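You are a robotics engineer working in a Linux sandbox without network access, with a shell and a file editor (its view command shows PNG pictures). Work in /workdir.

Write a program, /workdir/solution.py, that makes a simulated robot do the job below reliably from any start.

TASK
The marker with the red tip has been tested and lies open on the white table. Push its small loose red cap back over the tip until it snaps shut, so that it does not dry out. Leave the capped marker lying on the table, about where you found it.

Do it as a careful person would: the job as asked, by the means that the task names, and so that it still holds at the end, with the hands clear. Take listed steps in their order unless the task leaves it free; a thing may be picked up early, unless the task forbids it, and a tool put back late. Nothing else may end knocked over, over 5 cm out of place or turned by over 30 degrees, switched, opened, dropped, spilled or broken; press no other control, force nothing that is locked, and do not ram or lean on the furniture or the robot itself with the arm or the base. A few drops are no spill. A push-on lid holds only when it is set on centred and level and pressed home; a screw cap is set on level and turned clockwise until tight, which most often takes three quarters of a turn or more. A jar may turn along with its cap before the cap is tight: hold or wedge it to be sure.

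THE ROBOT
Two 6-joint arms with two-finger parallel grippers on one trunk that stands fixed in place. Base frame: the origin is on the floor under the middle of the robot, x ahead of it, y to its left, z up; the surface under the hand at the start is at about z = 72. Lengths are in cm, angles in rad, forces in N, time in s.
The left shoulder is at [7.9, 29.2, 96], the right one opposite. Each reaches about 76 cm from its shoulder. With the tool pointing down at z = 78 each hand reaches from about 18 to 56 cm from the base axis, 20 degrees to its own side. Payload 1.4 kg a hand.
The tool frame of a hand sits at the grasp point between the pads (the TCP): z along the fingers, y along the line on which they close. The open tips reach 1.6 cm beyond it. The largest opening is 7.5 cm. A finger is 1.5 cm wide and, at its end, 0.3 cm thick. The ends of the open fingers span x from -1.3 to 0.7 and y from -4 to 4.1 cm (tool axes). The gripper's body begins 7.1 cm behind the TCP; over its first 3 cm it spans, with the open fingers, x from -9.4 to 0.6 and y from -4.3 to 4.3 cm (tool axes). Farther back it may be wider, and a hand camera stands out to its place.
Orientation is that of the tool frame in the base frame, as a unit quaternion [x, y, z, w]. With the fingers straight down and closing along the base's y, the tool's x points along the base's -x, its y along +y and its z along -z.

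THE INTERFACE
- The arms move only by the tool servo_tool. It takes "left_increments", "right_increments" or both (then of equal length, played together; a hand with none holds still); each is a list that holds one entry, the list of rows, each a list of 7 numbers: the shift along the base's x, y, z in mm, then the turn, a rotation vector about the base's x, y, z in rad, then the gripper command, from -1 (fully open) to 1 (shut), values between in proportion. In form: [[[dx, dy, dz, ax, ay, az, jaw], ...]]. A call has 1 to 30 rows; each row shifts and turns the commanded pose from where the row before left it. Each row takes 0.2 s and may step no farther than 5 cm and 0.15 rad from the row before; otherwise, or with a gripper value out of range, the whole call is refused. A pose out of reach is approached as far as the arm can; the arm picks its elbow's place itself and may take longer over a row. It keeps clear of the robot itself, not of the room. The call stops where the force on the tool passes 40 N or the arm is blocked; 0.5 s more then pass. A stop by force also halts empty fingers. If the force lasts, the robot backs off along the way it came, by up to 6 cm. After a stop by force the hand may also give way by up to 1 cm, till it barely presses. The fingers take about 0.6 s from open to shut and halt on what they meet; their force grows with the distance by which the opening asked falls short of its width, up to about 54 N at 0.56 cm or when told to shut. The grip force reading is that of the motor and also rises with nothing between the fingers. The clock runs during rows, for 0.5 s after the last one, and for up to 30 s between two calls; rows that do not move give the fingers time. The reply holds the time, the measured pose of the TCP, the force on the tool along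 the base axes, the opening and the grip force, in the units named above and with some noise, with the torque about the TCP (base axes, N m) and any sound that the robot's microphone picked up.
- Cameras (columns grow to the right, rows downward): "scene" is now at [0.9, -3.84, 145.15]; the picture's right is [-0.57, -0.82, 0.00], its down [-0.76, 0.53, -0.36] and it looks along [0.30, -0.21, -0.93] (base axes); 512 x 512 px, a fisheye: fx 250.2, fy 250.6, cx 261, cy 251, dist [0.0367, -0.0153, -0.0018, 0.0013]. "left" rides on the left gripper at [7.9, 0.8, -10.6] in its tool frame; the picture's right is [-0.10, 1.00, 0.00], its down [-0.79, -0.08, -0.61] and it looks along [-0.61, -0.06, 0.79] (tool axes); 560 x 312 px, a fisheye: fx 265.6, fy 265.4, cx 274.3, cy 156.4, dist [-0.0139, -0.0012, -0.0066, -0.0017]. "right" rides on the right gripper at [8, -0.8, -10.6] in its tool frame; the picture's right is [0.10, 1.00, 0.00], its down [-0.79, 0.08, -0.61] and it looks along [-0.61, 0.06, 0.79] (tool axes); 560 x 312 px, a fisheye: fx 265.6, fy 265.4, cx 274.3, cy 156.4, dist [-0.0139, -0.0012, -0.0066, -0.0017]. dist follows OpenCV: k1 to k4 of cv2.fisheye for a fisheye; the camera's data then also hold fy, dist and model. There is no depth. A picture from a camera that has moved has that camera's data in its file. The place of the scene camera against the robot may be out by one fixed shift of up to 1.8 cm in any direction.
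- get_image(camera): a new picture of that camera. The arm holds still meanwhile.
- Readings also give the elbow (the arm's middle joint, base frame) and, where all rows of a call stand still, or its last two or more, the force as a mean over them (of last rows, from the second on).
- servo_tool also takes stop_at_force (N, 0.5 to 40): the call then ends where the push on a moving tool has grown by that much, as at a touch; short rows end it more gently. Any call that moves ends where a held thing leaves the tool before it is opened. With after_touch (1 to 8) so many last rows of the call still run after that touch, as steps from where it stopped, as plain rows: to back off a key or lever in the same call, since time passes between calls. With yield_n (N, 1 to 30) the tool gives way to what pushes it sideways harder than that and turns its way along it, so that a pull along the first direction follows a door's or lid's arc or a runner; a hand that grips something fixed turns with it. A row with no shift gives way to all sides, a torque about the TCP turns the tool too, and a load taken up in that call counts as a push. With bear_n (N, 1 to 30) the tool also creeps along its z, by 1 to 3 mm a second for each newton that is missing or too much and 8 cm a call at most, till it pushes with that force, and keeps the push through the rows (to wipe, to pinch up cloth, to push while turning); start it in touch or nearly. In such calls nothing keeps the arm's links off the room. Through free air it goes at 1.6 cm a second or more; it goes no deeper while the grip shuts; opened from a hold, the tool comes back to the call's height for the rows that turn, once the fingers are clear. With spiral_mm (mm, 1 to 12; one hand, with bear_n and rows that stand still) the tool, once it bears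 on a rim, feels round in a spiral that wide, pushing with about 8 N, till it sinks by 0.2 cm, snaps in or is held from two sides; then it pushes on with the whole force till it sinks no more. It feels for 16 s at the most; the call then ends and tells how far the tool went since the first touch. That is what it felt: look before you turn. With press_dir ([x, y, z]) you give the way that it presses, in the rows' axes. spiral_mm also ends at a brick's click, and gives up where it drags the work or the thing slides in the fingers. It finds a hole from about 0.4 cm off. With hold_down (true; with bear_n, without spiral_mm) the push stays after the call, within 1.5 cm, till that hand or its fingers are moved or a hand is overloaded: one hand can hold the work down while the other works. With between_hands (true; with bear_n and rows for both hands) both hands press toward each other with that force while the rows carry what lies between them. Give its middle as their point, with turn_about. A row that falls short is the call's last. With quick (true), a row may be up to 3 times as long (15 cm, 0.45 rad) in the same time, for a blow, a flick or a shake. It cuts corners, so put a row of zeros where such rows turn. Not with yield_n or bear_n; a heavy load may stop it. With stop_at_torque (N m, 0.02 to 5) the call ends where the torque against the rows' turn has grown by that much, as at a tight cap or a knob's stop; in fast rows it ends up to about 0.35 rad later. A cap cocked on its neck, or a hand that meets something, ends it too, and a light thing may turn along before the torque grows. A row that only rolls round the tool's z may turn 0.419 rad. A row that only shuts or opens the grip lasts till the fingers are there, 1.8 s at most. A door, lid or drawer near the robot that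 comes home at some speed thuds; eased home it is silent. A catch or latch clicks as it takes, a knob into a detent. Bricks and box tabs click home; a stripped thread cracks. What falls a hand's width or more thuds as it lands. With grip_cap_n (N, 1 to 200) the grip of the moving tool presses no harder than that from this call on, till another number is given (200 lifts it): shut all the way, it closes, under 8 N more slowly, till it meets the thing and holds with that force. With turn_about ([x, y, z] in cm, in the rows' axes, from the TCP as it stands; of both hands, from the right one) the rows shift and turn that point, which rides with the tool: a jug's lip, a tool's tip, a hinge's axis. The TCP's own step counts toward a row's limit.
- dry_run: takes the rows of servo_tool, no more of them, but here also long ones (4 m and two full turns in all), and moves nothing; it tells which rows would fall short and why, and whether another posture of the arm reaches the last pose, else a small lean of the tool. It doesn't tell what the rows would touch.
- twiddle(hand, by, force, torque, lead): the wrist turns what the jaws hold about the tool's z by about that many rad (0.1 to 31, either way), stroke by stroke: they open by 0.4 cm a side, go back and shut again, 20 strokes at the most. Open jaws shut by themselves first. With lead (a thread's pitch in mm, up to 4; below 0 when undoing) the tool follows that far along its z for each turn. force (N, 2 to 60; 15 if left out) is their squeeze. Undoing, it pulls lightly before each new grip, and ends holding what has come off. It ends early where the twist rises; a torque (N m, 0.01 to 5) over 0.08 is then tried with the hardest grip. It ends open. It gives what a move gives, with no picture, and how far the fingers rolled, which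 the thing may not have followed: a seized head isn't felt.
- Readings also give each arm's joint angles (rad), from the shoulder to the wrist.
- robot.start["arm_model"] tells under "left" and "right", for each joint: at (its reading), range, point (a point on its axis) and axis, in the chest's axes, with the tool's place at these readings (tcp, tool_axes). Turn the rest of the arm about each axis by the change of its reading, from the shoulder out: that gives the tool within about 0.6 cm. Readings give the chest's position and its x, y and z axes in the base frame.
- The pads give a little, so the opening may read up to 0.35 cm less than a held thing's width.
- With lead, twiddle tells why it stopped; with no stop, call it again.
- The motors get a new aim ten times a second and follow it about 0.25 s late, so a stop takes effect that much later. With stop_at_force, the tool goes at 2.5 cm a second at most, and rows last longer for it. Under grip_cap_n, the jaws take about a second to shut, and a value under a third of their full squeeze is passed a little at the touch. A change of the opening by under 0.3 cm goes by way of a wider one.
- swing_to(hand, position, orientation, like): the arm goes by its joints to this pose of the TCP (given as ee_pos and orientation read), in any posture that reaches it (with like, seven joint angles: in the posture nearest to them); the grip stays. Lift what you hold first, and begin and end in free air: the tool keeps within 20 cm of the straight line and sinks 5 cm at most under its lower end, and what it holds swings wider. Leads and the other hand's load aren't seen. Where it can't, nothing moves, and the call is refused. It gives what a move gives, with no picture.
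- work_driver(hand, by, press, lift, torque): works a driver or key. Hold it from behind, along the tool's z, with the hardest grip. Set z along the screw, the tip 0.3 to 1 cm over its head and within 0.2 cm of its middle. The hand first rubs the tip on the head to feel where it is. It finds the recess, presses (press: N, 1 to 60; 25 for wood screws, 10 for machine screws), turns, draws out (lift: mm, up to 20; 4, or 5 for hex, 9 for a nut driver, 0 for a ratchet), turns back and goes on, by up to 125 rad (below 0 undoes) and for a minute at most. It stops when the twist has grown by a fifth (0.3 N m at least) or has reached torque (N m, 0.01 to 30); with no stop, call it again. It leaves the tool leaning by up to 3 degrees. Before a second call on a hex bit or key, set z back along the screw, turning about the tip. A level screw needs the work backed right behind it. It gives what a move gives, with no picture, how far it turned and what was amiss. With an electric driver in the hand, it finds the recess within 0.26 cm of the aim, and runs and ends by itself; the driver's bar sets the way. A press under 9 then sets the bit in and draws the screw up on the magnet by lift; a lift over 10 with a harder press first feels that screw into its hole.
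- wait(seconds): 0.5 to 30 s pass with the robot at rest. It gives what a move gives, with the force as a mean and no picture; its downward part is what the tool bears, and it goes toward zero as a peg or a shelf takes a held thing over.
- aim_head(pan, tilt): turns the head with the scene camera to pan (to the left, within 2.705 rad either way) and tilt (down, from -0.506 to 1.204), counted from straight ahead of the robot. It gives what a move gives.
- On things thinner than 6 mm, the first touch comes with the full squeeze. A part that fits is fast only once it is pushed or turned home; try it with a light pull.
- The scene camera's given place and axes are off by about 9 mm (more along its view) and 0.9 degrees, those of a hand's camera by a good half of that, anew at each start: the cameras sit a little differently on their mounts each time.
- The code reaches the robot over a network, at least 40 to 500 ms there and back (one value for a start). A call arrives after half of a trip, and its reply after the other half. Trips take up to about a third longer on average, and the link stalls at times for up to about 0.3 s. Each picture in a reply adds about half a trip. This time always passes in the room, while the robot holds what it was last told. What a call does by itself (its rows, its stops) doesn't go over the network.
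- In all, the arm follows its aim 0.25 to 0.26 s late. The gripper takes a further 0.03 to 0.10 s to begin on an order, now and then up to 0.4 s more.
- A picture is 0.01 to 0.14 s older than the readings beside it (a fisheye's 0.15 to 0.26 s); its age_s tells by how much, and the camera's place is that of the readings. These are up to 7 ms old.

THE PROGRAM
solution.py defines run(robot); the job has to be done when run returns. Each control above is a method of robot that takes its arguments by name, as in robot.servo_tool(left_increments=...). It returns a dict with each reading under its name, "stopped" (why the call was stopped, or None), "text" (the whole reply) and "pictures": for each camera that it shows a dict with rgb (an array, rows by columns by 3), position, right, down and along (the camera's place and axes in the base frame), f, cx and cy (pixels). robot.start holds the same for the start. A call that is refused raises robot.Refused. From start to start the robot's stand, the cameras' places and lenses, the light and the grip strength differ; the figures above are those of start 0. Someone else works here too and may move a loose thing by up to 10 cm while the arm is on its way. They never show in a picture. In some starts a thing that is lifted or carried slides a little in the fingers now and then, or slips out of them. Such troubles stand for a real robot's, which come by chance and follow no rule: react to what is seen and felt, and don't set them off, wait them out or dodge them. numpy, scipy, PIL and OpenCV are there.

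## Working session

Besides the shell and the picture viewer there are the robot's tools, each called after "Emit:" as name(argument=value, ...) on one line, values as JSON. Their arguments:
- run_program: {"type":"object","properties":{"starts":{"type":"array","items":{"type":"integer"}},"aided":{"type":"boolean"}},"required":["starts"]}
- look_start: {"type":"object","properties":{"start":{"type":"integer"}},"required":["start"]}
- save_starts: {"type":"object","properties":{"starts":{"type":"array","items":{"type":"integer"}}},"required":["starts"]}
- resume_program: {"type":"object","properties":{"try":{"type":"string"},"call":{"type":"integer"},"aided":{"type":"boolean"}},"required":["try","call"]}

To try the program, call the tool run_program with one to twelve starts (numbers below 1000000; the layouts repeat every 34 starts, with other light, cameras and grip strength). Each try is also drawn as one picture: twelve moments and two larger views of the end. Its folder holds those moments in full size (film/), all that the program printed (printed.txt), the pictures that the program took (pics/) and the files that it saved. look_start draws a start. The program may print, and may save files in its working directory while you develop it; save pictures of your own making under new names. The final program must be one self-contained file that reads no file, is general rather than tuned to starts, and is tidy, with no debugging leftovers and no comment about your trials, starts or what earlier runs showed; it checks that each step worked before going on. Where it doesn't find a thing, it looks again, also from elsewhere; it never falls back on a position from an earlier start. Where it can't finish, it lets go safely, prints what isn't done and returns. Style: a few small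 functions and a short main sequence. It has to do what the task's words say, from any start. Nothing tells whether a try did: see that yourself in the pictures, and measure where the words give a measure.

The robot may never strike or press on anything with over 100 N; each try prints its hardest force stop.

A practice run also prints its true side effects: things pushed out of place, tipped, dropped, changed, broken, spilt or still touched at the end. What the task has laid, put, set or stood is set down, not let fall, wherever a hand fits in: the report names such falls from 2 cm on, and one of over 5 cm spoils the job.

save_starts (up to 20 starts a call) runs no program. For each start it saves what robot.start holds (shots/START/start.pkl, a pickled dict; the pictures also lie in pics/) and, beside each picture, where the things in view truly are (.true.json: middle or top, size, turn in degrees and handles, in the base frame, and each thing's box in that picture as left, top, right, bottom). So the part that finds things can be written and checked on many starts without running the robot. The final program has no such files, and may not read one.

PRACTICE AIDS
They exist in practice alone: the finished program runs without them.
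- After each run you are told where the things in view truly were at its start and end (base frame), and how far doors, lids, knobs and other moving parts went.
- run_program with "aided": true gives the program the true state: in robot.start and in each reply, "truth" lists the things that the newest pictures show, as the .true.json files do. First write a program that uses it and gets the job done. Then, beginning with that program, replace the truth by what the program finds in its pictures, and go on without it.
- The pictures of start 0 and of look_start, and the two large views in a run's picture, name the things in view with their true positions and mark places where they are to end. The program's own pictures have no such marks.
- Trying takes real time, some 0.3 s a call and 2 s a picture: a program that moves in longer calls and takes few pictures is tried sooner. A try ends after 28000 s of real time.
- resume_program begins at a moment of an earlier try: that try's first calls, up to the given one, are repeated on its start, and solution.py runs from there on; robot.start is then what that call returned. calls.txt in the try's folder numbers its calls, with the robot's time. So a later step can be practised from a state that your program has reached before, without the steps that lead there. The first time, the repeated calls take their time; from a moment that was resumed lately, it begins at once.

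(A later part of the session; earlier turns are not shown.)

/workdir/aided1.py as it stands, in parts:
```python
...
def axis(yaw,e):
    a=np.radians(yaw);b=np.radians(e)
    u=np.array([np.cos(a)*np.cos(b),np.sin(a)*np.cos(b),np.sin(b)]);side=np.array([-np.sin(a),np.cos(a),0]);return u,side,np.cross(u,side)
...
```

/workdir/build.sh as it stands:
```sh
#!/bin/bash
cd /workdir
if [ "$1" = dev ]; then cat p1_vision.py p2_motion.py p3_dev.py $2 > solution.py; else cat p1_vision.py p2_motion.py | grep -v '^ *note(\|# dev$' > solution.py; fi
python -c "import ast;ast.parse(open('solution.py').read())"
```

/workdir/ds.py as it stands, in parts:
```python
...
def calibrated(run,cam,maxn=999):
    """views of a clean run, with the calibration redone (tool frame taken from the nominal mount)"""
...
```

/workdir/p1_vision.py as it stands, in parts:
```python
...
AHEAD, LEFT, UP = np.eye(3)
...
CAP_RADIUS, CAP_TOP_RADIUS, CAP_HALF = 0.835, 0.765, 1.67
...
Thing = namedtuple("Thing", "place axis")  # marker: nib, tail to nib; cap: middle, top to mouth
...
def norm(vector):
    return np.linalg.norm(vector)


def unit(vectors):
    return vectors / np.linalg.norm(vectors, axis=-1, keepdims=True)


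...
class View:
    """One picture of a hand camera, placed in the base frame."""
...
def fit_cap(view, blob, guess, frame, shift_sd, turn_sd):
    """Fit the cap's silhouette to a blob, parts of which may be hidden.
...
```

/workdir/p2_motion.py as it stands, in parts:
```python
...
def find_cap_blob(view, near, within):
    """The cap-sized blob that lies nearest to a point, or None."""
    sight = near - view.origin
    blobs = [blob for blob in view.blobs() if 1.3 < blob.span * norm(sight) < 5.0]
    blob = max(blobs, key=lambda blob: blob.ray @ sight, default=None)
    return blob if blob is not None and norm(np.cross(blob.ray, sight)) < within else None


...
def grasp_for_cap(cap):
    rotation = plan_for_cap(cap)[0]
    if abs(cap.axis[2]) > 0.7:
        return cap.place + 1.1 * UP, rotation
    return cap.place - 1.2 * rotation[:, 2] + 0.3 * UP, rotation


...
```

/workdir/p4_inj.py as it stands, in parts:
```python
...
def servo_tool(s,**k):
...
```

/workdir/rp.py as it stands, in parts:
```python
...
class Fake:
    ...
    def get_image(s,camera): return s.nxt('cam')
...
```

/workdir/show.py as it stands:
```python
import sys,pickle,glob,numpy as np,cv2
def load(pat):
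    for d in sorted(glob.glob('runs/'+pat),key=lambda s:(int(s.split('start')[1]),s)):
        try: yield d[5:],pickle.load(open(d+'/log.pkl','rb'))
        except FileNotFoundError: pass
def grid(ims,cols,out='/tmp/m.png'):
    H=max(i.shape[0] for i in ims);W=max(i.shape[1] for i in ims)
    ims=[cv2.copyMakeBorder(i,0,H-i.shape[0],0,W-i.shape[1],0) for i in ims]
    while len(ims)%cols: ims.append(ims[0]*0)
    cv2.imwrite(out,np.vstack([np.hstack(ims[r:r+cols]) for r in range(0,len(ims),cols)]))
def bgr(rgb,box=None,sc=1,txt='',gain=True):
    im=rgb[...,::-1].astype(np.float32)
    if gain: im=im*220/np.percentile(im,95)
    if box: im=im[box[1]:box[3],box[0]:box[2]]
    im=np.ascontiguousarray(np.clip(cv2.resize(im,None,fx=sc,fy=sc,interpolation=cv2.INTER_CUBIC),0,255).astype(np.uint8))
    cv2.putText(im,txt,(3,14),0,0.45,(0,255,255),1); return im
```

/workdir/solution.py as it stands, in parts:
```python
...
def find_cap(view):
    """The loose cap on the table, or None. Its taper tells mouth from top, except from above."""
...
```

```bash
cd /workdir; md5sum solution.py; ls runs/026_start47106/pics | grep png | tr '\n' ' '; head -30 runs/026_start47106/calls.txt | tr '\n' ';'; cat > t28.py <<'EOF'
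from ds import *
ims=[]
for n,j,v in list(calibrated('026_start47106','left'))[:6]:
    c=find_cap(v)
    print(n,j['tcp'].round(1),j['mount'].round(2),round(j['mscore'],2),c and (c.place.round(2),c.axis.round(2)))
    ims.append(bgr(j['rgb'],None,1,n))
grid(ims,2)
EOF
python t28.py
```

```text
3b5f8b885f1057875e6a079944194d5c  solution.py
000_left.png 000_right.png 000_scene.png 003_left.png 006_left.png 009_left.png 019_left.png 022_left.png 024_left.png 027_left.png 029_left.png 031_left.png 034_left.png 037_left.png 040_left.png 042_left.png 044_left.png 047_left.png 049_left.png 051_left.png 055_left.png 058_left.png 060_left.png 062_left.png 065_left.png 067_left.png 069_left.png 073_left.png 075_left.png 078_left.png 080_left.png 083_left.png 085_left.png 088_left.png 091_left.png 094_left.png 096_left.png 098_left.png 101_left.png 103_left.png 105_left.png 1 1.9 s servo_tool;2 4.1 s servo_tool;3 4.4 s get_image;4 7.6 s servo_tool;5 7.9 s get_image;6 9.6 s servo_tool;7 10.8 s servo_tool;8 11.1 s get_image;9 13.7 s servo_tool;10 14.9 s servo_tool;11 16.1 s servo_tool;12 17.9 s servo_tool;13 19.7 s servo_tool;14 20.9 s servo_tool;15 23.4 s servo_tool;16 23.7 s get_image;17 26.0 s servo_tool;18 26.3 s get_image;19 29.0 s servo_tool;20 29.3 s get_image;21 31.3 s servo_tool;22 31.6 s get_image;23 33.6 s servo_tool;24 33.9 s get_image;25 35.8 s servo_tool;26 36.1 s get_image;27 38.6 s servo_tool;28 38.9 s get_image;29 40.4 s servo_tool;30 42.2 s servo_tool;026_start47106/pics/003_left.png [37.9  2.8 88. ] [  7.71   0.81 -10.34] 0.98 (array([37.75,  1.52, 74.43]), array([ 0.05, -0.08, -1.  ]))
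026_start47106/pics/006_left.png [35.9  3.4 81.7] [  7.71   0.81 -10.34] 0.98 (array([37.51,  1.5 , 74.51]), array([ 0.04, -0.11, -0.99]))
026_start47106/pics/009_left.png [36.8  2.1 78.6] [  7.71   0.81 -10.34] 0.98 (array([37.45,  1.67, 74.19]), array([ 0.02, -0.09, -1.  ]))
026_start47106/pics/019_left.png [29.6  3.3 87.1] [  7.71   0.81 -10.34] 0.98 None
026_start47106/pics/022_left.png [39.2 11.6 89.1] [  7.71   0.81 -10.34] 0.98 None
026_start47106/pics/024_left.png [28.1 -6.  88. ] [  7.71   0.81 -10.34] 0.98 None
```

View /tmp/m.png

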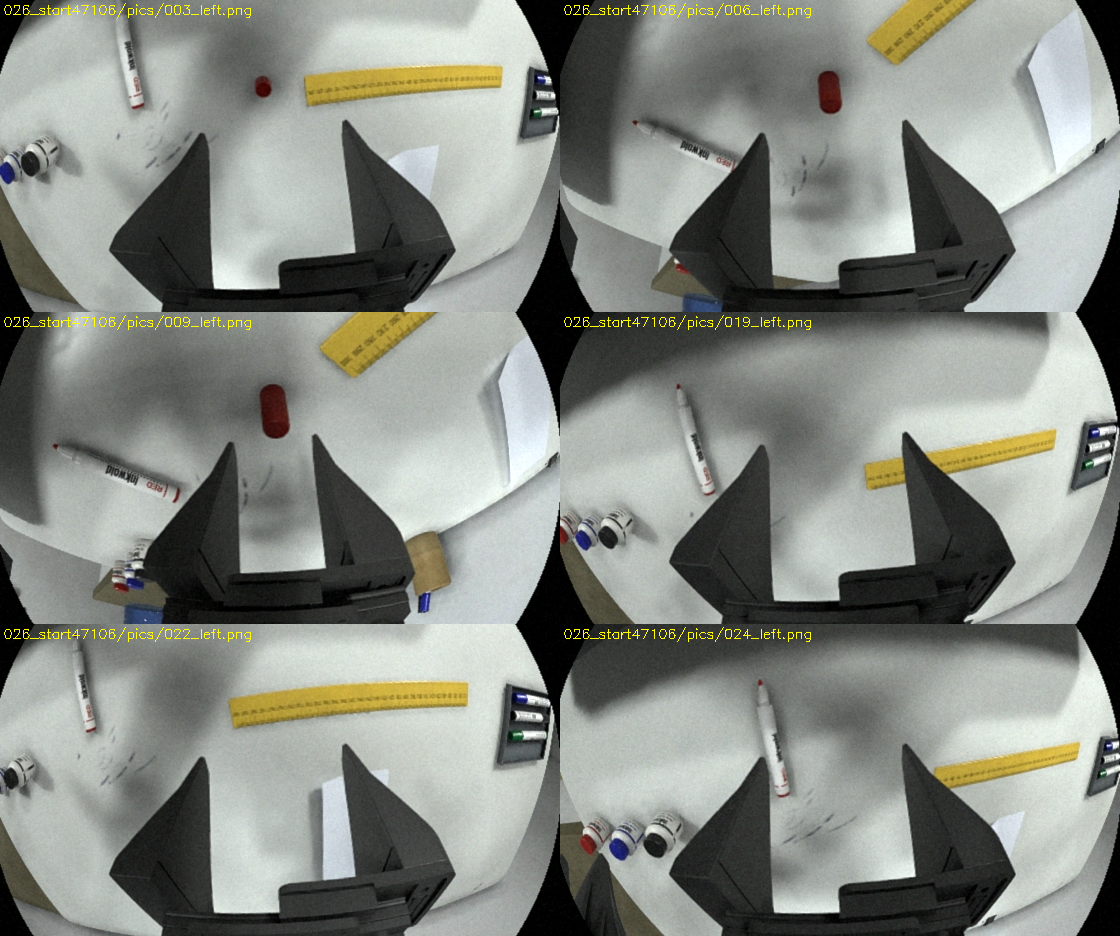

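View /workdir/runs/026_start47106/film.png

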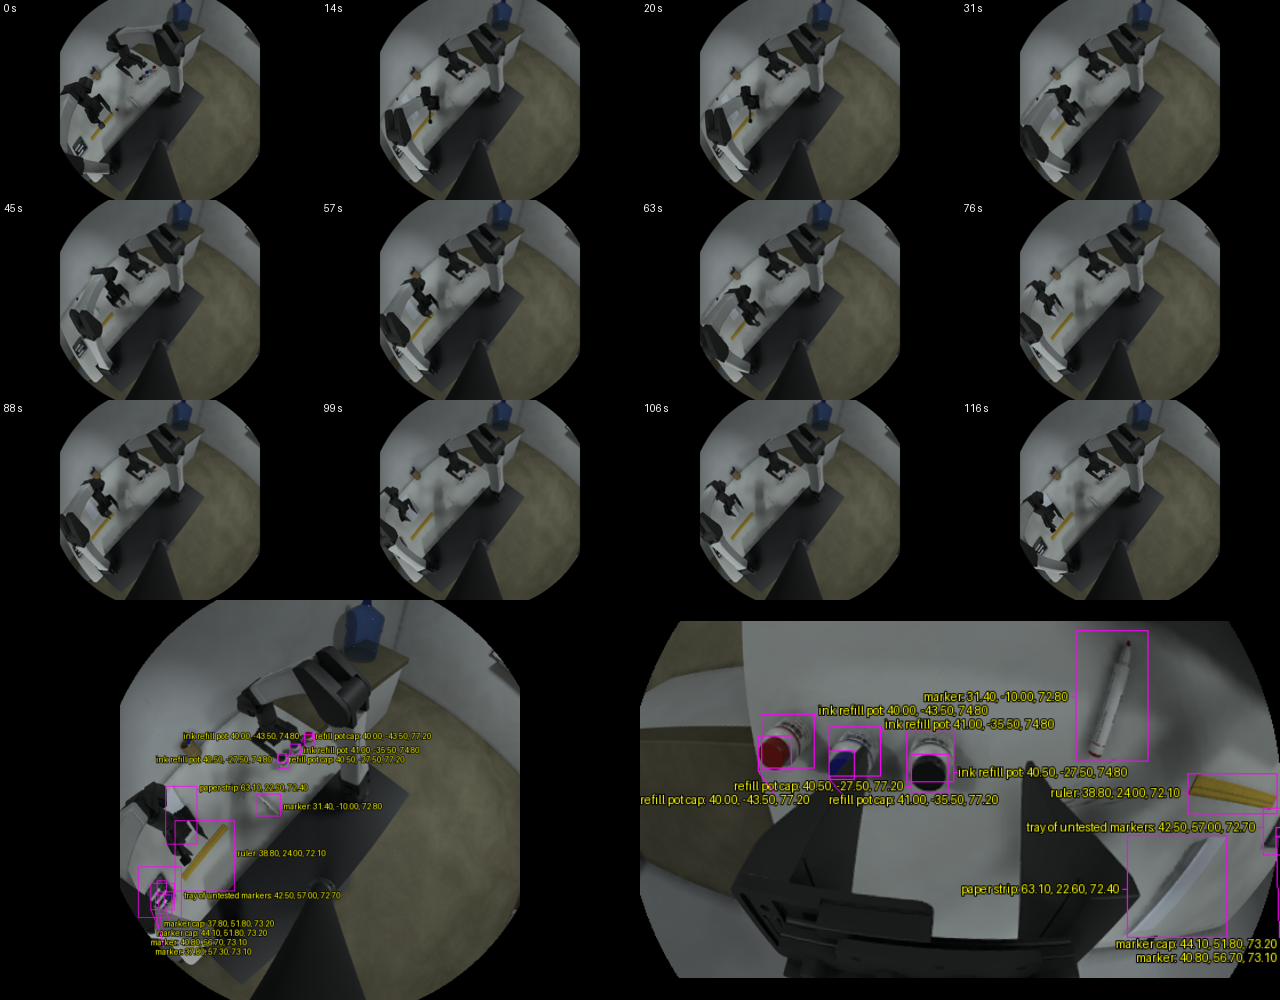

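```bash
cd /workdir; cat > solution.py <<'EOF'
import numpy as np
def rep(tag,r):
    print(tag,{k:r[k] for k in r if k.startswith('left_') and 'joint' not in k and 'elbow' not in k}, [l for l in r.get('text','').split('\n') if 'heard' in l])
def cap(robot,cam):
    r=robot.get_image(camera=cam)
    print('  ',cam,[(t['centre'],t.get('tilt')) for t in r.get('truth',[]) if t['name']=='marker cap' and t['centre'][1]<45])
def run(robot):
    rep('start',robot.start)
    cap(robot,'left'); cap(robot,'right')
    r=robot.servo_tool(left_increments=[[[0,0,0,0,0,0,1]]*4]); rep('closed',r)
    cap(robot,'left'); cap(robot,'right'); cap(robot,'scene')
    r=robot.servo_tool(left_increments=[[[0,0,0,0,0,0,-0.12]]*4]); rep('opened',r)
    cap(robot,'left'); cap(robot,'right'); cap(robot,'scene')
EOF
```

```text
(no output)
```

Emit:
resume_program(try="026_start47106", call=11, aided=true)

```text
start 47106: the program ran to its end; ended at 23 s after 10 calls; force stops 0; side effects: none; picture: runs/027_start47106/film.png
truly, at the start (base frame, cm): marker middle [31.4, -10.0, 72.8], turned -90.0 degrees; refill pot cap middle [40.5, -27.5, 77.2], turned -2.0 degrees; ink refill pot middle [40.5, -27.5, 74.8], turned -2.0 degrees; refill pot cap middle [41.0, -35.5, 77.2], turned -16.0 degrees; marker cap middle [38.0, 4.0, 73.7], turned -90.0 degrees; ink refill pot middle [41.0, -35.5, 74.8], turned -16.0 degrees; refill pot cap middle [40.0, -43.5, 77.2], turned -32.0 degrees; ruler middle [38.8, 24.0, 72.1], turned -88.0 degrees; ink refill pot middle [40.0, -43.5, 74.8], turned -32.0 degrees
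truly, at the end (base frame, cm): marker middle [31.4, -10.0, 72.8], turned -90.0 degrees; marker cap middle [37.8, 3.8, 73.7], turned -90.0 degrees; refill pot cap middle [40.5, -27.5, 77.2], turned -2.0 degrees; ink refill pot middle [40.5, -27.5, 74.8], turned -2.0 degrees; refill pot cap middle [41.0, -35.5, 77.2], turned -16.0 degrees; ink refill pot middle [41.0, -35.5, 74.8], turned -16.0 degrees; ruler middle [38.8, 24.0, 72.1], turned -88.0 degrees; refill pot cap middle [40.0, -43.5, 77.2], turned -32.0 degrees; ink refill pot middle [40.0, -43.5, 74.8], turned -32.0 degrees; paper strip middle [63.1, 22.6, 72.4], its own corners [[48.2, 27.2, 72.0], [48.3, 17.9, 73.8], [78.0, 18.2, 73.3], [77.9, 27.6, 72.0]], 100% lying open; marker cap middle [79.6, -3.5, 84.6], turned -44.0 degrees; pen cup middle [81.8, -2.1, 77.3], turned -90.0 degrees; marker cap middle [81.0, -4.7, 84.8], turned -49.0 degrees
start {'left_ee_pos': [37.77, 1.52, 75.31], 'left_orientation': [0.36, 0.916, -0.066, 0.163], 'left_contact_force': [0.1, 0.1, 1.3], 'left_moment': [-0.03, 0.01, 0.01], 'left_grip_width': 4.19, 'left_grip_force': 0.1} []
   left [([38.0, 4.0, 73.7], 0), ([79.6, -3.5, 84.6], 18), ([81.0, -4.7, 84.8], 15)]
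   right [([38.0, 4.0, 73.7], 0), ([79.6, -3.5, 84.6], 18), ([81.0, -4.7, 84.8], 15)]
closed {'left_ee_pos': [37.81, 1.57, 75.3], 'left_orientation': [0.36, 0.916, -0.065, 0.164], 'left_contact_force': [-0.3, 0.8, 0.5], 'left_mean force': [-0.3, 0.21, 1.23], 'left_moment': [0.06, -0.01, 0.04], 'left_grip_width': 1.39, 'left_grip_force': 56.3} []
   left [([37.8, 3.8, 73.7], 2), ([79.6, -3.5, 84.6], 18), ([81.0, -4.7, 84.8], 15)]
   right [([37.8, 3.8, 73.7], 2), ([79.6, -3.5, 84.6], 18), ([81.0, -4.7, 84.8], 15)]
   scene [([37.8, 3.8, 73.7], 2), ([79.6, -3.5, 84.6], 18), ([81.0, -4.7, 84.8], 15)]
opened {'left_ee_pos': [37.78, 1.54, 75.3], 'left_orientation': [0.36, 0.916, -0.065, 0.164], 'left_contact_force': [-1.5, 0.4, 0.5], 'left_mean force': [-1.19, 0.79, 1.21], 'left_moment': [0.01, -0.02, 0.0], 'left_grip_width': 4.19, 'left_grip_force': 0.0} []
   left [([37.8, 3.8, 73.7], 0), ([79.6, -3.5, 84.6], 18), ([81.0, -4.7, 84.8], 15)]
   right [([37.8, 3.8, 73.7], 0), ([79.6, -3.5, 84.6], 18), ([81.0, -4.7, 84.8], 15)]
   scene [([37.8, 3.8, 73.7], 0), ([79.6, -3.5, 84.6], 18), ([81.0, -4.7, 84.8], 15)]
```

```bash
cd /workdir; cat > solution.py <<'EOF'
import numpy as np
def rep(tag,r):
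    print(tag,{k:r[k] for k in r if k.startswith('left_') and 'joint' not in k and 'elbow' not in k}, [l for l in r.get('text','').split('\n') if not l.startswith(('left','right','chest','head ','clock'))])
def cap(robot,cam):
    r=robot.get_image(camera=cam)
    print('  ',cam,[(t['centre'],t.get('tilt')) for t in r.get('truth',[]) if t['name']=='marker cap' and t['centre'][1]<45 and t['centre'][0]<78])
def run(robot):
    rep('start',robot.start)
    cap(robot,'left'); cap(robot,'right'); cap(robot,'scene')
    r=robot.wait(seconds=2); rep('waited',r)
    cap(robot,'left'); cap(robot,'right'); cap(robot,'scene')
EOF
```

```text
(no output)
```

Emit:
resume_program(try="026_start47106", call=12, aided=true)

```text
start 47106: the program ran to its end; ended at 24 s after 7 calls; force stops 0; side effects: none; picture: runs/028_start47106/film.png
truly, at the start (base frame, cm): marker middle [31.4, -10.0, 72.8], turned -90.0 degrees; refill pot cap middle [40.5, -27.5, 77.2], turned -2.0 degrees; ink refill pot middle [40.5, -27.5, 74.8], turned -2.0 degrees; refill pot cap middle [41.0, -35.5, 77.2], turned -16.0 degrees; marker cap middle [38.0, 4.0, 73.7], turned -90.0 degrees; ink refill pot middle [41.0, -35.5, 74.8], turned -16.0 degrees; refill pot cap middle [40.0, -43.5, 77.2], turned -32.0 degrees; ruler middle [38.8, 24.0, 72.1], turned -88.0 degrees; ink refill pot middle [40.0, -43.5, 74.8], turned -32.0 degrees
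truly, at the end (base frame, cm): marker middle [31.4, -10.0, 72.8], turned -90.0 degrees; refill pot cap middle [40.5, -27.5, 77.2], turned -2.0 degrees; ink refill pot middle [40.5, -27.5, 74.8], turned -2.0 degrees; refill pot cap middle [41.0, -35.5, 77.2], turned -16.0 degrees; ink refill pot middle [41.0, -35.5, 74.8], turned -16.0 degrees; ruler middle [38.8, 24.0, 72.1], turned -88.0 degrees; refill pot cap middle [40.0, -43.5, 77.2], turned -32.0 degrees; ink refill pot middle [40.0, -43.5, 74.8], turned -32.0 degrees; paper strip middle [63.1, 22.6, 72.4], its own corners [[48.2, 27.2, 72.0], [48.3, 17.9, 73.8], [78.0, 18.2, 73.3], [77.9, 27.6, 72.0]], 100% lying open; marker cap middle [79.6, -3.5, 84.6], turned -44.0 degrees; pen cup middle [81.8, -2.1, 77.3], turned -90.0 degrees; marker cap middle [81.0, -4.7, 84.8], turned -49.0 degrees
start {'left_ee_pos': [37.76, 1.52, 75.3], 'left_orientation': [0.36, 0.916, -0.067, 0.163], 'left_contact_force': [0.1, 0.0, 1.3], 'left_mean force': [-0.15, -0.04, 0.59], 'left_moment': [0.0, -0.04, 0.02], 'left_grip_width': 0.0, 'left_grip_force': 41.9} []
   left []
   right []
   scene []
waited {'left_ee_pos': [37.75, 1.53, 75.29], 'left_orientation': [0.36, 0.916, -0.067, 0.163], 'left_contact_force': [-0.2, 0.8, 0.0], 'left_mean force': [0.0, -0.16, 0.68], 'left_moment': [0.01, -0.02, 0.04], 'left_grip_width': 0.0, 'left_grip_force': 42.4} []
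   left []
   right []
   scene []
```

```bash
cd /workdir; cp clean_v3.py solution.py; ls runs/027_start47106/pics runs/028_start47106/pics runs/028_start47106/film | tr '\n' ' '; cat runs/028_start47106/calls.txt | tr '\n' ';'; cat > t29.py <<'EOF'
from show import *
ims=[]
f=sorted(glob.glob('runs/027_start47106/pics/*_left.png'))+sorted(glob.glob('runs/028_start47106/pics/*_left.png'))
print(f)
for g in f: ims.append(bgr(cv2.imread(g)[...,::-1],(170,30,390,230),2,g[5:]))
grid(ims,4)
EOF
python t29.py
```

```text
runs/027_start47106/pics: 015_left.json 015_left.png 016_right.json 016_right.png 019_left.json 019_left.png 020_right.json 020_right.png 021_scene.json 021_scene.png 023_left.json 023_left.png 024_right.json 024_right.png 025_scene.json 025_scene.png  runs/028_start47106/film: 00_15s.png 01_15s.png 02_19s.png 03_19s.png 04_19s.png 05_19s.png 06_23s.png 07_23s.png 08_23s.png 09_23s.png 10_24s.png 11_24s.png  runs/028_start47106/pics: 017_left.json 017_left.png 018_right.json 018_right.png 019_scene.json 019_scene.png 021_left.json 021_left.png 022_right.json 022_right.png 023_scene.json 023_scene.png 1 1.9 s servo_tool;2 4.1 s servo_tool;3 4.4 s get_image;4 7.6 s servo_tool;5 7.9 s get_image;6 9.6 s servo_tool;7 10.8 s servo_tool;8 11.1 s get_image;9 13.7 s servo_tool;10 14.9 s servo_tool;11 16.1 s servo_tool;12 17.9 s servo_tool;13 18.2 s get_image;14 18.6 s get_image;15 19.1 s get_image;16 22.0 s wait;17 22.3 s get_image;18 22.8 s get_image;19 23.2 s get_image;['runs/027_start47106/pics/015_left.png', 'runs/027_start47106/pics/019_left.png', 'runs/027_start47106/pics/023_left.png', 'runs/028_start47106/pics/017_left.png', 'runs/028_start47106/pics/021_left.png']
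```

View /tmp/m.png

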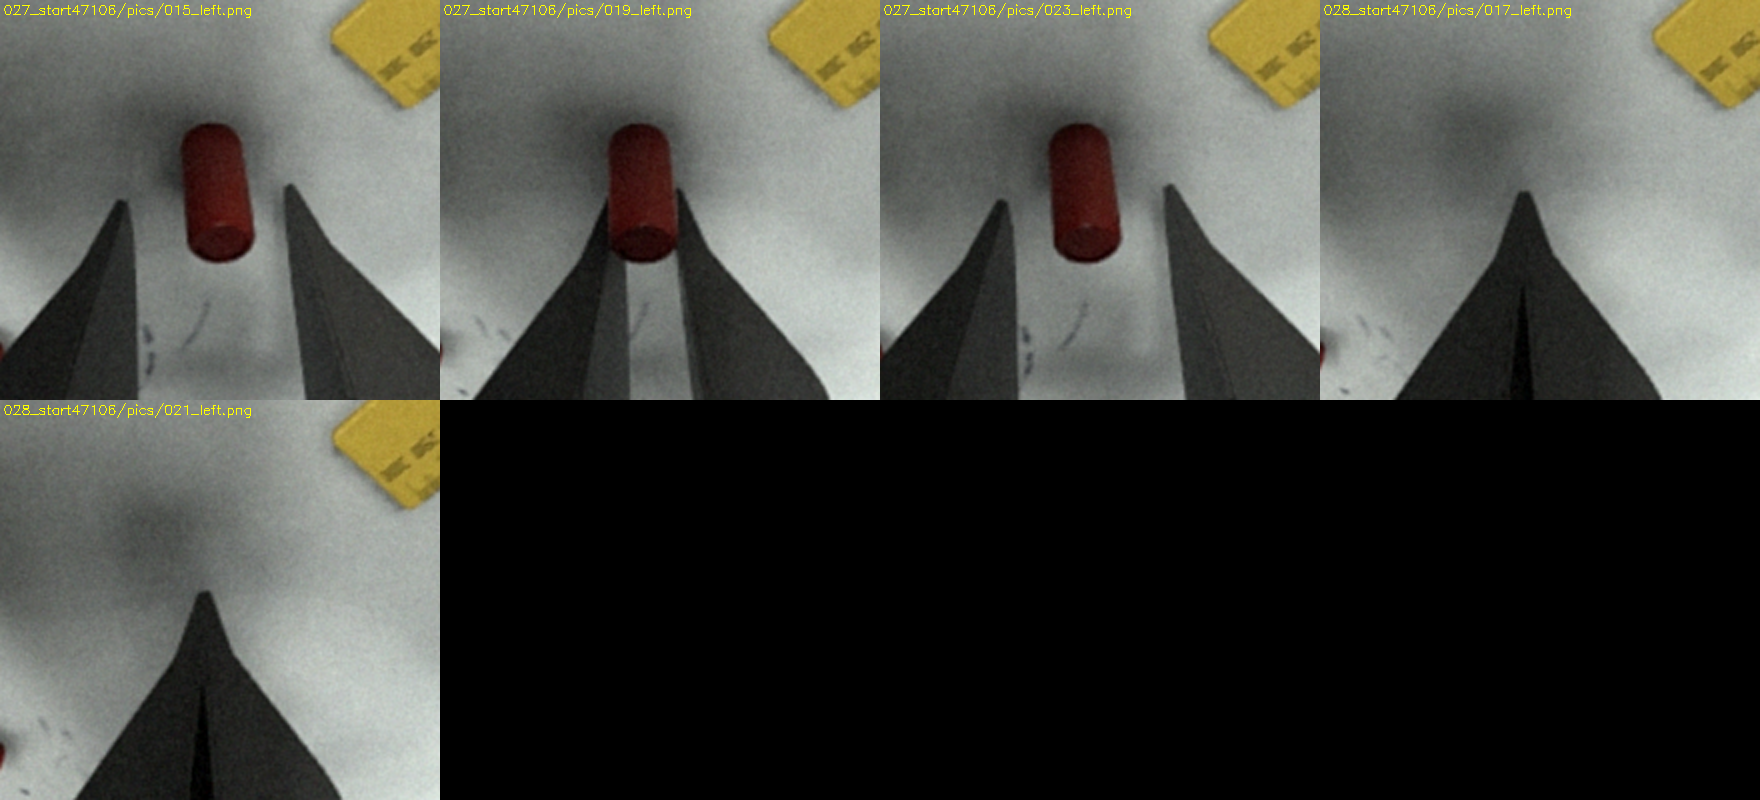

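```bash
cd /workdir; cat > t30.py <<'EOF'
from ds import *
np.set_printoptions(suppress=True,precision=2,linewidth=200)
def free(v,near,axis):
    blob=find_cap_blob(v,near,3)
    cap,m=fit_cap(v,blob,Thing(near,axis),np.eye(3),(3,3,3),(4,4,40))
    return cap,abs(m).mean()
o0=np.array([7.9,0.8,-10.6]); s=-1
ax0=np.array([[0.10*s,1,0],[-0.79,0.08*s,-0.61],[-0.61,0.06*s,0.79]]); u,_,vt=np.linalg.svd(ax0); ax0=u@vt
def Qof(v): return (ax0.T@v.axes).T
if __name__=='__main__':
  A=list(calibrated('026_start47106','left'))[:3]; mount=A[0][1]['mount']
  for n,j,v in A:
    c=find_cap(v); f,e=free(v,c.place,-UP); print(n,c.place,f.place,f.axis,e)
  for k in ('015','019','023'):
    f=f'runs/027_start47106/pics/{k}_left.png'; j=json.load(open(f[:-3]+'json')); j['rgb']=cv2.imread(f)[...,::-1]
    axes=np.array([j['right'],j['down'],j['along']]); Q=(ax0.T@axes).T; p=np.array(j['position'])-Q@o0
    v=View(j,p+Q@mount,axes); c,e=free(v,p-1.1*UP,-UP); print(k,p,c.place,'tool',(c.place-p)@Q,c.axis@Q,e, 'top',(c.place-CAP_HALF*c.axis-p)@Q)
  print('planned',(-1.1*UP)@Q)
  for d in sorted(glob.glob('runs/02[236]*')):
    A=list(calibrated(d[5:],'left',60))
    if len(A)<4 or '47106' in d or '31009' in d: continue
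    n,j,v=A[2]; c=find_cap(v); f,e=free(v,c.place,-UP)
    n2,j2,v2=A[3]; Q=Qof(v2); p=j2['tcp']
    h,e2=free(v2,p+Q@[-0.38,0,1.03],Q@[-0.34,0,0.94])
    print(d[9:],'z %.2f free %.2f'%(c.place[2],f.place[2]),'free-prior in tool',(f.place-c.place)@Qof(v),'held',(h.place-p)@Q,h.axis@Q,'%.2f'%e2)
EOF
python t30.py
```

```text
026_start47106/pics/003_left.png [37.75  1.52 74.43] [37.65  1.56 74.84] [ 0.06 -0.08 -0.99] 0.11135650719568072
026_start47106/pics/006_left.png [37.51  1.5  74.51] [37.43  1.59 74.64] [ 0.06 -0.12 -0.99] 0.16545654316770447
026_start47106/pics/009_left.png [37.45  1.67 74.19] [37.42  1.7  74.24] [ 0.03 -0.1  -0.99] 0.23912001279418976
015 [37.7   1.48 75.33] [37.55  2.02 74.01] tool [0.91 0.3  1.07] [ 0.29 -0.04  0.96] 0.27288776979400436 top [ 0.42  0.38 -0.53]
019 [37.75  1.52 75.33] [37.18  1.98 74.18] tool [ 1.08 -0.04  0.83] [ 0.23 -0.02  0.97] 0.27848147806330553 top [ 0.71 -0.   -0.8 ]
023 [37.71  1.49 75.33] [37.29  1.87 74.06] tool [ 0.97 -0.01  0.99] [ 0.27 -0.05  0.96] 0.2874476890339394 top [ 0.51  0.07 -0.61]
planned [0.38 0.   1.03]
start20000 z 73.54 free 73.53 free-prior in tool [-0.   -0.    0.01] held [ 1.64  0.   -0.75] [-0.12  0.07  0.99] 2.87
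start20001 z 73.86 free 73.88 free-prior in tool [ 0.02  0.   -0.03] held [ 1.5   0.04 -0.4 ] [-0.01 -0.    1.  ] 1.33
start20002 z 73.49 free 73.47 free-prior in tool [-0.02 -0.    0.03] held [ 1.58  0.02 -0.59] [-0.11  0.06  0.99] 3.16
start20003 z 74.28 free 74.32 free-prior in tool [ 0.03  0.   -0.06] held [ 1.39 -0.01  0.21] [0.03 0.01 1.  ] 0.91
start20004 z 73.73 free 73.74 free-prior in tool [ 0.01  0.   -0.02] held [ 1.57 -0.   -0.36] [-0.06  0.03  1.  ] 1.63
start20005 z 74.19 free 74.22 free-prior in tool [ 0.02  0.   -0.04] held [0.68 0.01 0.81] [ 0.17 -0.01  0.99] 0.62
start20006 z 73.33 free 73.31 free-prior in tool [-0.02 -0.    0.03] held [ 1.84  0.11 -0.78] [-0.12  0.03  0.99] 3.05
start20007 z 73.80 free 73.81 free-prior in tool [ 0.01  0.   -0.02] held [ 1.23 -0.01 -0.47] [-0.04  0.03  1.  ] 1.82
start20008 z 74.24 free 74.28 free-prior in tool [ 0.03  0.   -0.05] held [1.13 0.02 0.53] [ 0.16 -0.02  0.99] 0.52
start20009 z 73.57 free 73.57 free-prior in tool [ 0.  0. -0.] held [1.11 0.   0.33] [ 0.14 -0.01  0.99] 0.40
start20010 z 73.63 free 73.62 free-prior in tool [-0.   -0.    0.01] held [ 1.99 -0.03 -1.  ] [-0.16  0.06  0.98] 2.72
start20011 z 73.37 free 73.35 free-prior in tool [-0.01 -0.    0.02] held [ 1.7   0.03 -0.77] [-0.09  0.04  0.99] 2.95
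start31000 z 73.73 free 73.73 free-prior in tool [ 0.    0.   -0.01] held [0.99 0.03 0.6 ] [ 0.18 -0.01  0.98] 0.54
start31001 z 73.94 free 73.96 free-prior in tool [ 0.02  0.   -0.03] held [ 1.6   0.05 -0.48] [-0.02 -0.01  1.  ] 1.30
start31002 z 73.93 free 73.95 free-prior in tool [ 0.01  0.   -0.03] held [ 1.25  0.01 -0.11] [0.04 0.02 1.  ] 1.41
start31003 z 73.18 free 73.15 free-prior in tool [-0.02 -0.    0.04] held [ 0.98  0.13 -0.07] [ 0.08 -0.05  0.99] 2.53
start31004 z 73.90 free 73.91 free-prior in tool [ 0.01  0.   -0.01] held [ 1.78 -0.12 -1.28] [-0.15  0.03  0.99] 2.70
start31005 z 73.98 free 74.00 free-prior in tool [ 0.02  0.   -0.03] held [ 1.46  0.04 -0.27] [-0.04  0.01  1.  ] 1.50
start31006 z 73.37 free 73.36 free-prior in tool [-0.01 -0.    0.02] held [ 1.01 -0.02  0.57] [ 0.19 -0.03  0.98] 0.47
start31007 z 73.60 free 73.60 free-prior in tool [-0. -0.  0.] held [ 1.97  0.4  -2.1 ] [-0.16 -0.12  0.98] 5.86
start31008 z 73.09 free 73.05 free-prior in tool [-0.03 -0.    0.04] held [ 2.03 -0.1  -1.12] [-0.14  0.08  0.99] 2.81
start31010 z 73.73 free 73.74 free-prior in tool [ 0.01  0.   -0.01] held [ 1.59 -0.02 -0.47] [-0.09  0.05  0.99] 2.43
start31011 z 73.45 free 73.44 free-prior in tool [-0.   -0.    0.01] held [ 1.82  0.32 -1.14] [-0.04 -0.08  1.  ] 4.54
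start47100 z 73.33 free 73.31 free-prior in tool [-0.01 -0.    0.02] held [ 2.18  0.06 -1.17] [-0.13  0.04  0.99] 2.65
start47101 z 74.12 free 74.15 free-prior in tool [ 0.02  0.   -0.04] held [ 0.85  0.11 -0.51] [ 0.02 -0.03  1.  ] 2.98
start47102 z 73.73 free 73.74 free-prior in tool [ 0.01  0.   -0.01] held [ 1.48  0.01 -0.43] [-0.    0.01  1.  ] 1.37
start47103 z 74.16 free 74.19 free-prior in tool [ 0.02  0.   -0.04] held [0.81 0.02 0.52] [0.15 0.   0.99] 0.70
start47104 z 73.30 free 73.28 free-prior in tool [-0.01 -0.    0.02] held [ 2.13  0.44 -1.63] [-0.07 -0.08  0.99] 5.57
start47105 z 73.78 free 73.79 free-prior in tool [ 0.01  0.   -0.02] held [ 1.48  0.03 -0.06] [ 0.04 -0.01  1.  ] 1.00
start47107 z 73.88 free 73.90 free-prior in tool [ 0.02  0.   -0.04] held [ 0.95 -0.01  0.78] [ 0.18 -0.01  0.98] 0.78
start47108 z 73.64 free 73.64 free-prior in tool [-0. -0.  0.] held [ 1.41 -0.07 -0.43] [-0.11  0.08  0.99] 2.81
start47109 z 73.63 free 73.63 free-prior in tool [ 0.  0. -0.] held [ 2.04  0.31 -1.89] [-0.15 -0.1   0.98] 6.42
start47110 z 73.53 free 73.53 free-prior in tool [-0. -0.  0.] held [ 1.54  0.02 -0.62] [-0.06  0.04  1.  ] 2.42
```

```bash
cd /workdir; cat > t31.py <<'EOF'
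from ds import *
ims=[]
for run in ('014_start21','014_start22','014_start25','014_start27','014_start28','014_start29'):
    L=list(load(run))[0][1]
    xs=[x for x in L if x.get('cam')=='right' and 'line_up' in x['tag']]
    x=xs[-1]
    ims.append(bgr(x['pictures']['right']['rgb'],(180,0,400,130),3,run))
grid(ims,2)
EOF
python t31.py
```

```text
(no output)
```

View /tmp/m.png

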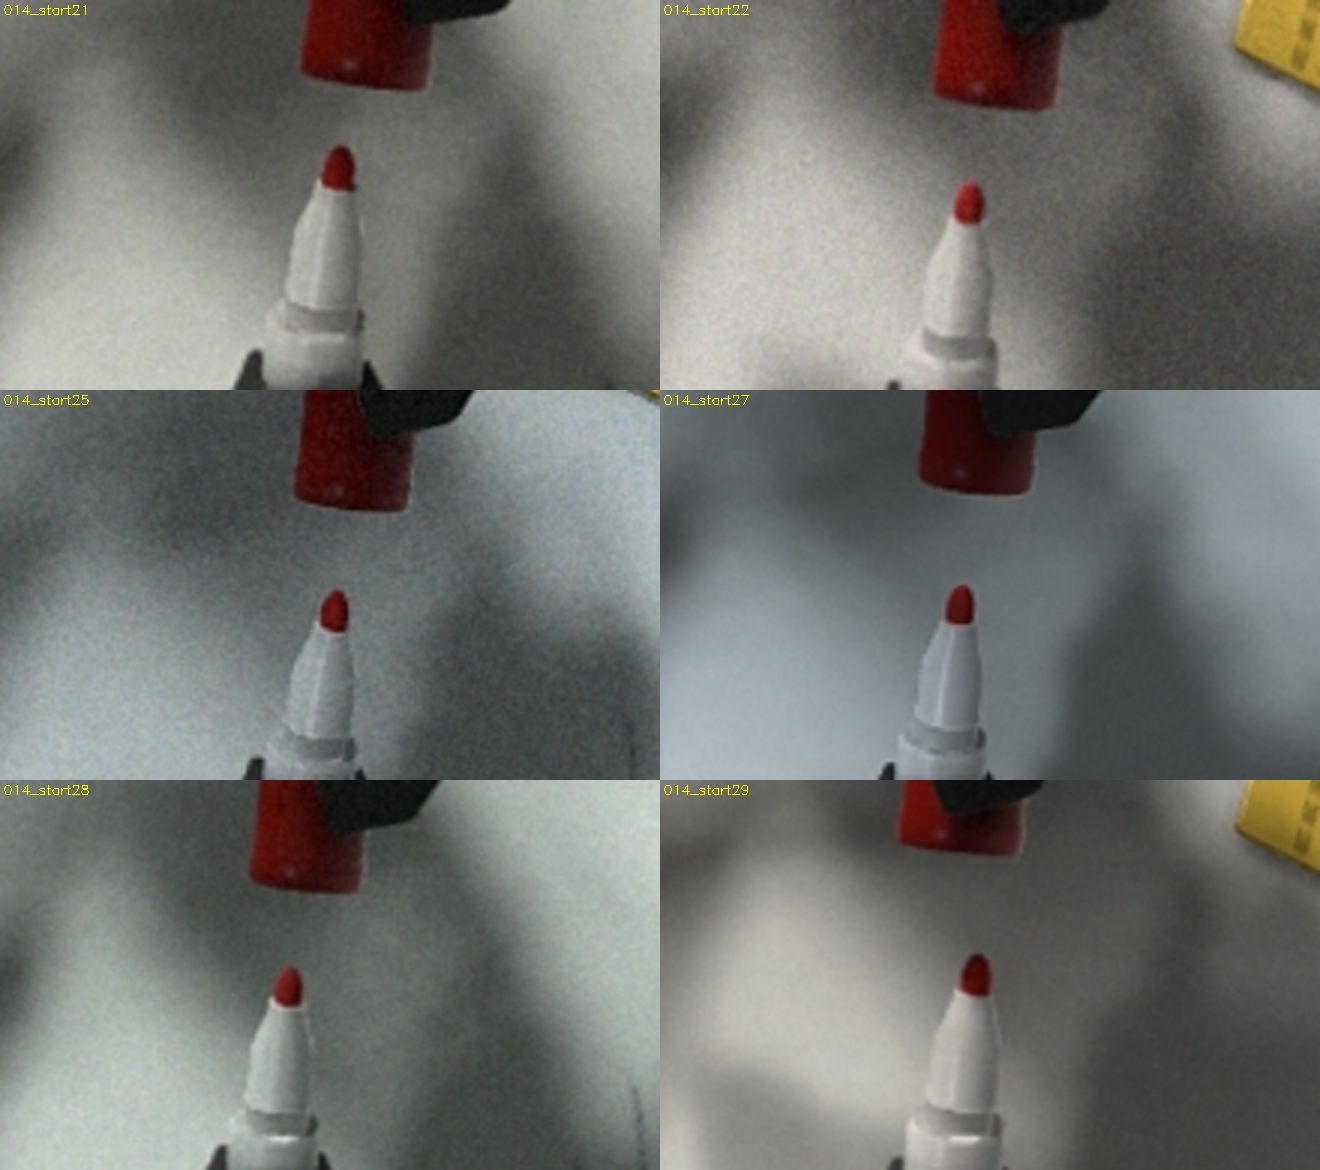

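```bash
cd /workdir; cat > t31.py <<'EOF'
from ds import *
ims=[]
for run in sys.argv[1:]:
    L=list(load(run))[0][1]
    xs=[x for x in L if x.get('cam')=='right' and 'slide_on' in x['tag']]
    x=xs[-1]
    im=x['pictures']['right']['rgb']; im=(255*(im/255.)**0.55).astype(np.uint8)
    ims.append(bgr(im,(200,0,400,140),2,run+' w=%.2f'%x['state']['left_grip_width']))
grid(ims,4)
EOF
python t31.py 014_start21 014_start22 014_start23 014_start24 014_start25 014_start26 014_start27 014_start28 014_start29 014_start30 014_start31 014_start18
```

```text
(no output)
```

View /tmp/m.png

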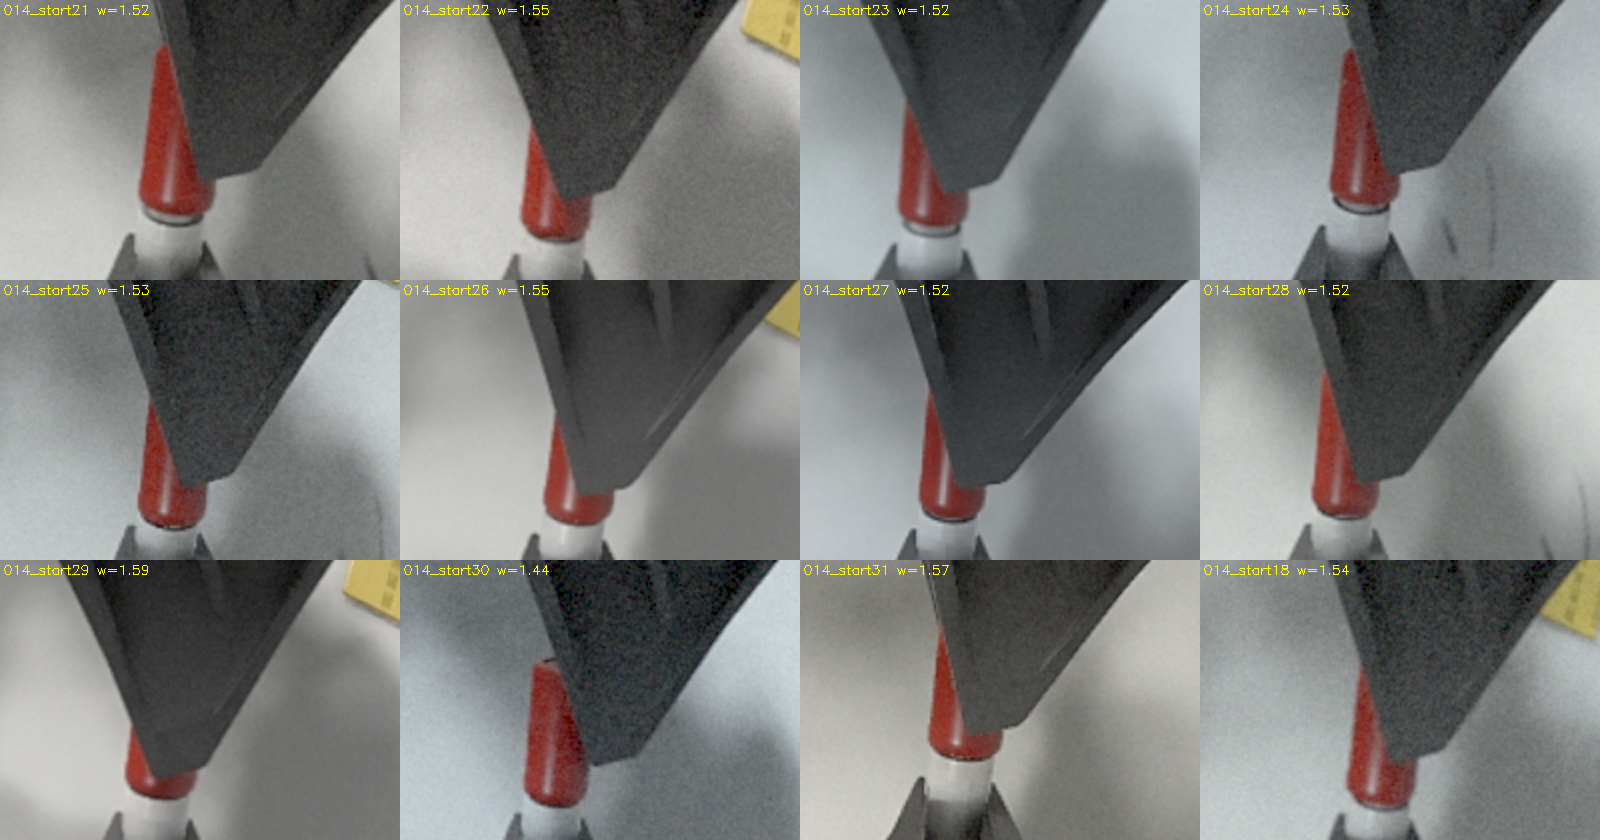

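```bash
cd /workdir; cat > probe.py <<'EOF'
import numpy as np
from scipy.spatial.transform import Rotation
def cap(robot,cam):
    r=robot.get_image(camera=cam)
    return [(t['centre'],t.get('tilt')) for t in r.get('truth',[]) if t['name']=='marker cap' and t['centre'][1]<45 and t['centre'][0]<78]
def run(robot):
    r=robot.start; x=Rotation.from_quat(r['left_orientation']).as_matrix()[:,0]*[1,1,0]; x/=np.linalg.norm(x); p0=np.array(r['left_ee_pos'])
    for d in (0.5,0.9,0.5,0.0,-0.2,-0.35):
        for _ in range(3):
            e=p0+d*x-r['left_ee_pos']
            r=robot.servo_tool(left_increments=[[[*(10*e).tolist(),0,0,0,-0.12],[0,0,0,0,0,0,-0.12]]])
        r=robot.servo_tool(left_increments=[[[0,0,0,0,0,0,1]]*4])
        c=cap(robot,'left')
        print('shift %.2f width %.2f'%((r['left_ee_pos']-p0)@x,r['left_grip_width']),c)
        if r['left_grip_width']<1: break
        r=robot.servo_tool(left_increments=[[[0,0,0,0,0,0,-0.12]]*4])
EOF
cp probe.py solution.py
```

```text
(no output)
```

Emit:
resume_program(try="026_start47106", call=11, aided=true)

```text
start 47106: the program ran to its end; ended at 45 s after 23 calls; force stops 0; side effects: none; picture: runs/029_start47106/film.png
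truly, at the start (base frame, cm): marker middle [31.4, -10.0, 72.8], turned -90.0 degrees; refill pot cap middle [40.5, -27.5, 77.2], turned -2.0 degrees; ink refill pot middle [40.5, -27.5, 74.8], turned -2.0 degrees; refill pot cap middle [41.0, -35.5, 77.2], turned -16.0 degrees; marker cap middle [38.0, 4.0, 73.7], turned -90.0 degrees; ink refill pot middle [41.0, -35.5, 74.8], turned -16.0 degrees; refill pot cap middle [40.0, -43.5, 77.2], turned -32.0 degrees; ruler middle [38.8, 24.0, 72.1], turned -88.0 degrees; ink refill pot middle [40.0, -43.5, 74.8], turned -32.0 degrees
truly, at the end (base frame, cm): marker middle [31.4, -10.0, 72.8], turned -90.0 degrees; marker cap middle [36.3, 4.5, 72.8], turned -117.0 degrees; refill pot cap middle [40.5, -27.5, 77.2], turned -2.0 degrees; ink refill pot middle [40.5, -27.5, 74.8], turned -2.0 degrees; refill pot cap middle [41.0, -35.5, 77.2], turned -16.0 degrees; ink refill pot middle [41.0, -35.5, 74.8], turned -16.0 degrees; ruler middle [38.8, 24.0, 72.1], turned -88.0 degrees; refill pot cap middle [40.0, -43.5, 77.2], turned -32.0 degrees; ink refill pot middle [40.0, -43.5, 74.8], turned -32.0 degrees; paper strip middle [63.1, 22.6, 72.4], its own corners [[48.2, 27.2, 72.0], [48.3, 17.9, 73.8], [78.0, 18.2, 73.3], [77.9, 27.6, 72.0]], 100% lying open; marker cap middle [79.6, -3.5, 84.6], turned -44.0 degrees; pen cup middle [81.8, -2.1, 77.3], turned -90.0 degrees; marker cap middle [81.0, -4.7, 84.8], turned -49.0 degrees
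shift 0.28 width 1.50 [([37.8, 3.7, 73.7], 2)]
shift 0.98 width 1.57 [([37.8, 3.7, 73.7], 2)]
shift 0.16 width 1.42 [([37.7, 3.9, 73.8], 5)]
shift -0.18 width 0.00 [([36.3, 4.5, 72.8], 91)]
```

```bash
cd /workdir; python - <<'EOF'
s=open('p2_motion.py').read()
old='''    if abs(cap.axis[2]) > 0.7:
        return cap.place + 1.1 * UP, rotation
'''
new='''    if abs(cap.axis[2]) > 0.7:  # well within the pads: at their edge it would be squeezed out
        return cap.place + 1.1 * UP + 0.55 * unit(rotation[:, 0] * [1, 1, 0]), rotation
'''
assert old in s
open('p2_motion.py','w').write(s.replace(old,new))
EOF
./build.sh dev
```

```text
(no output)
```

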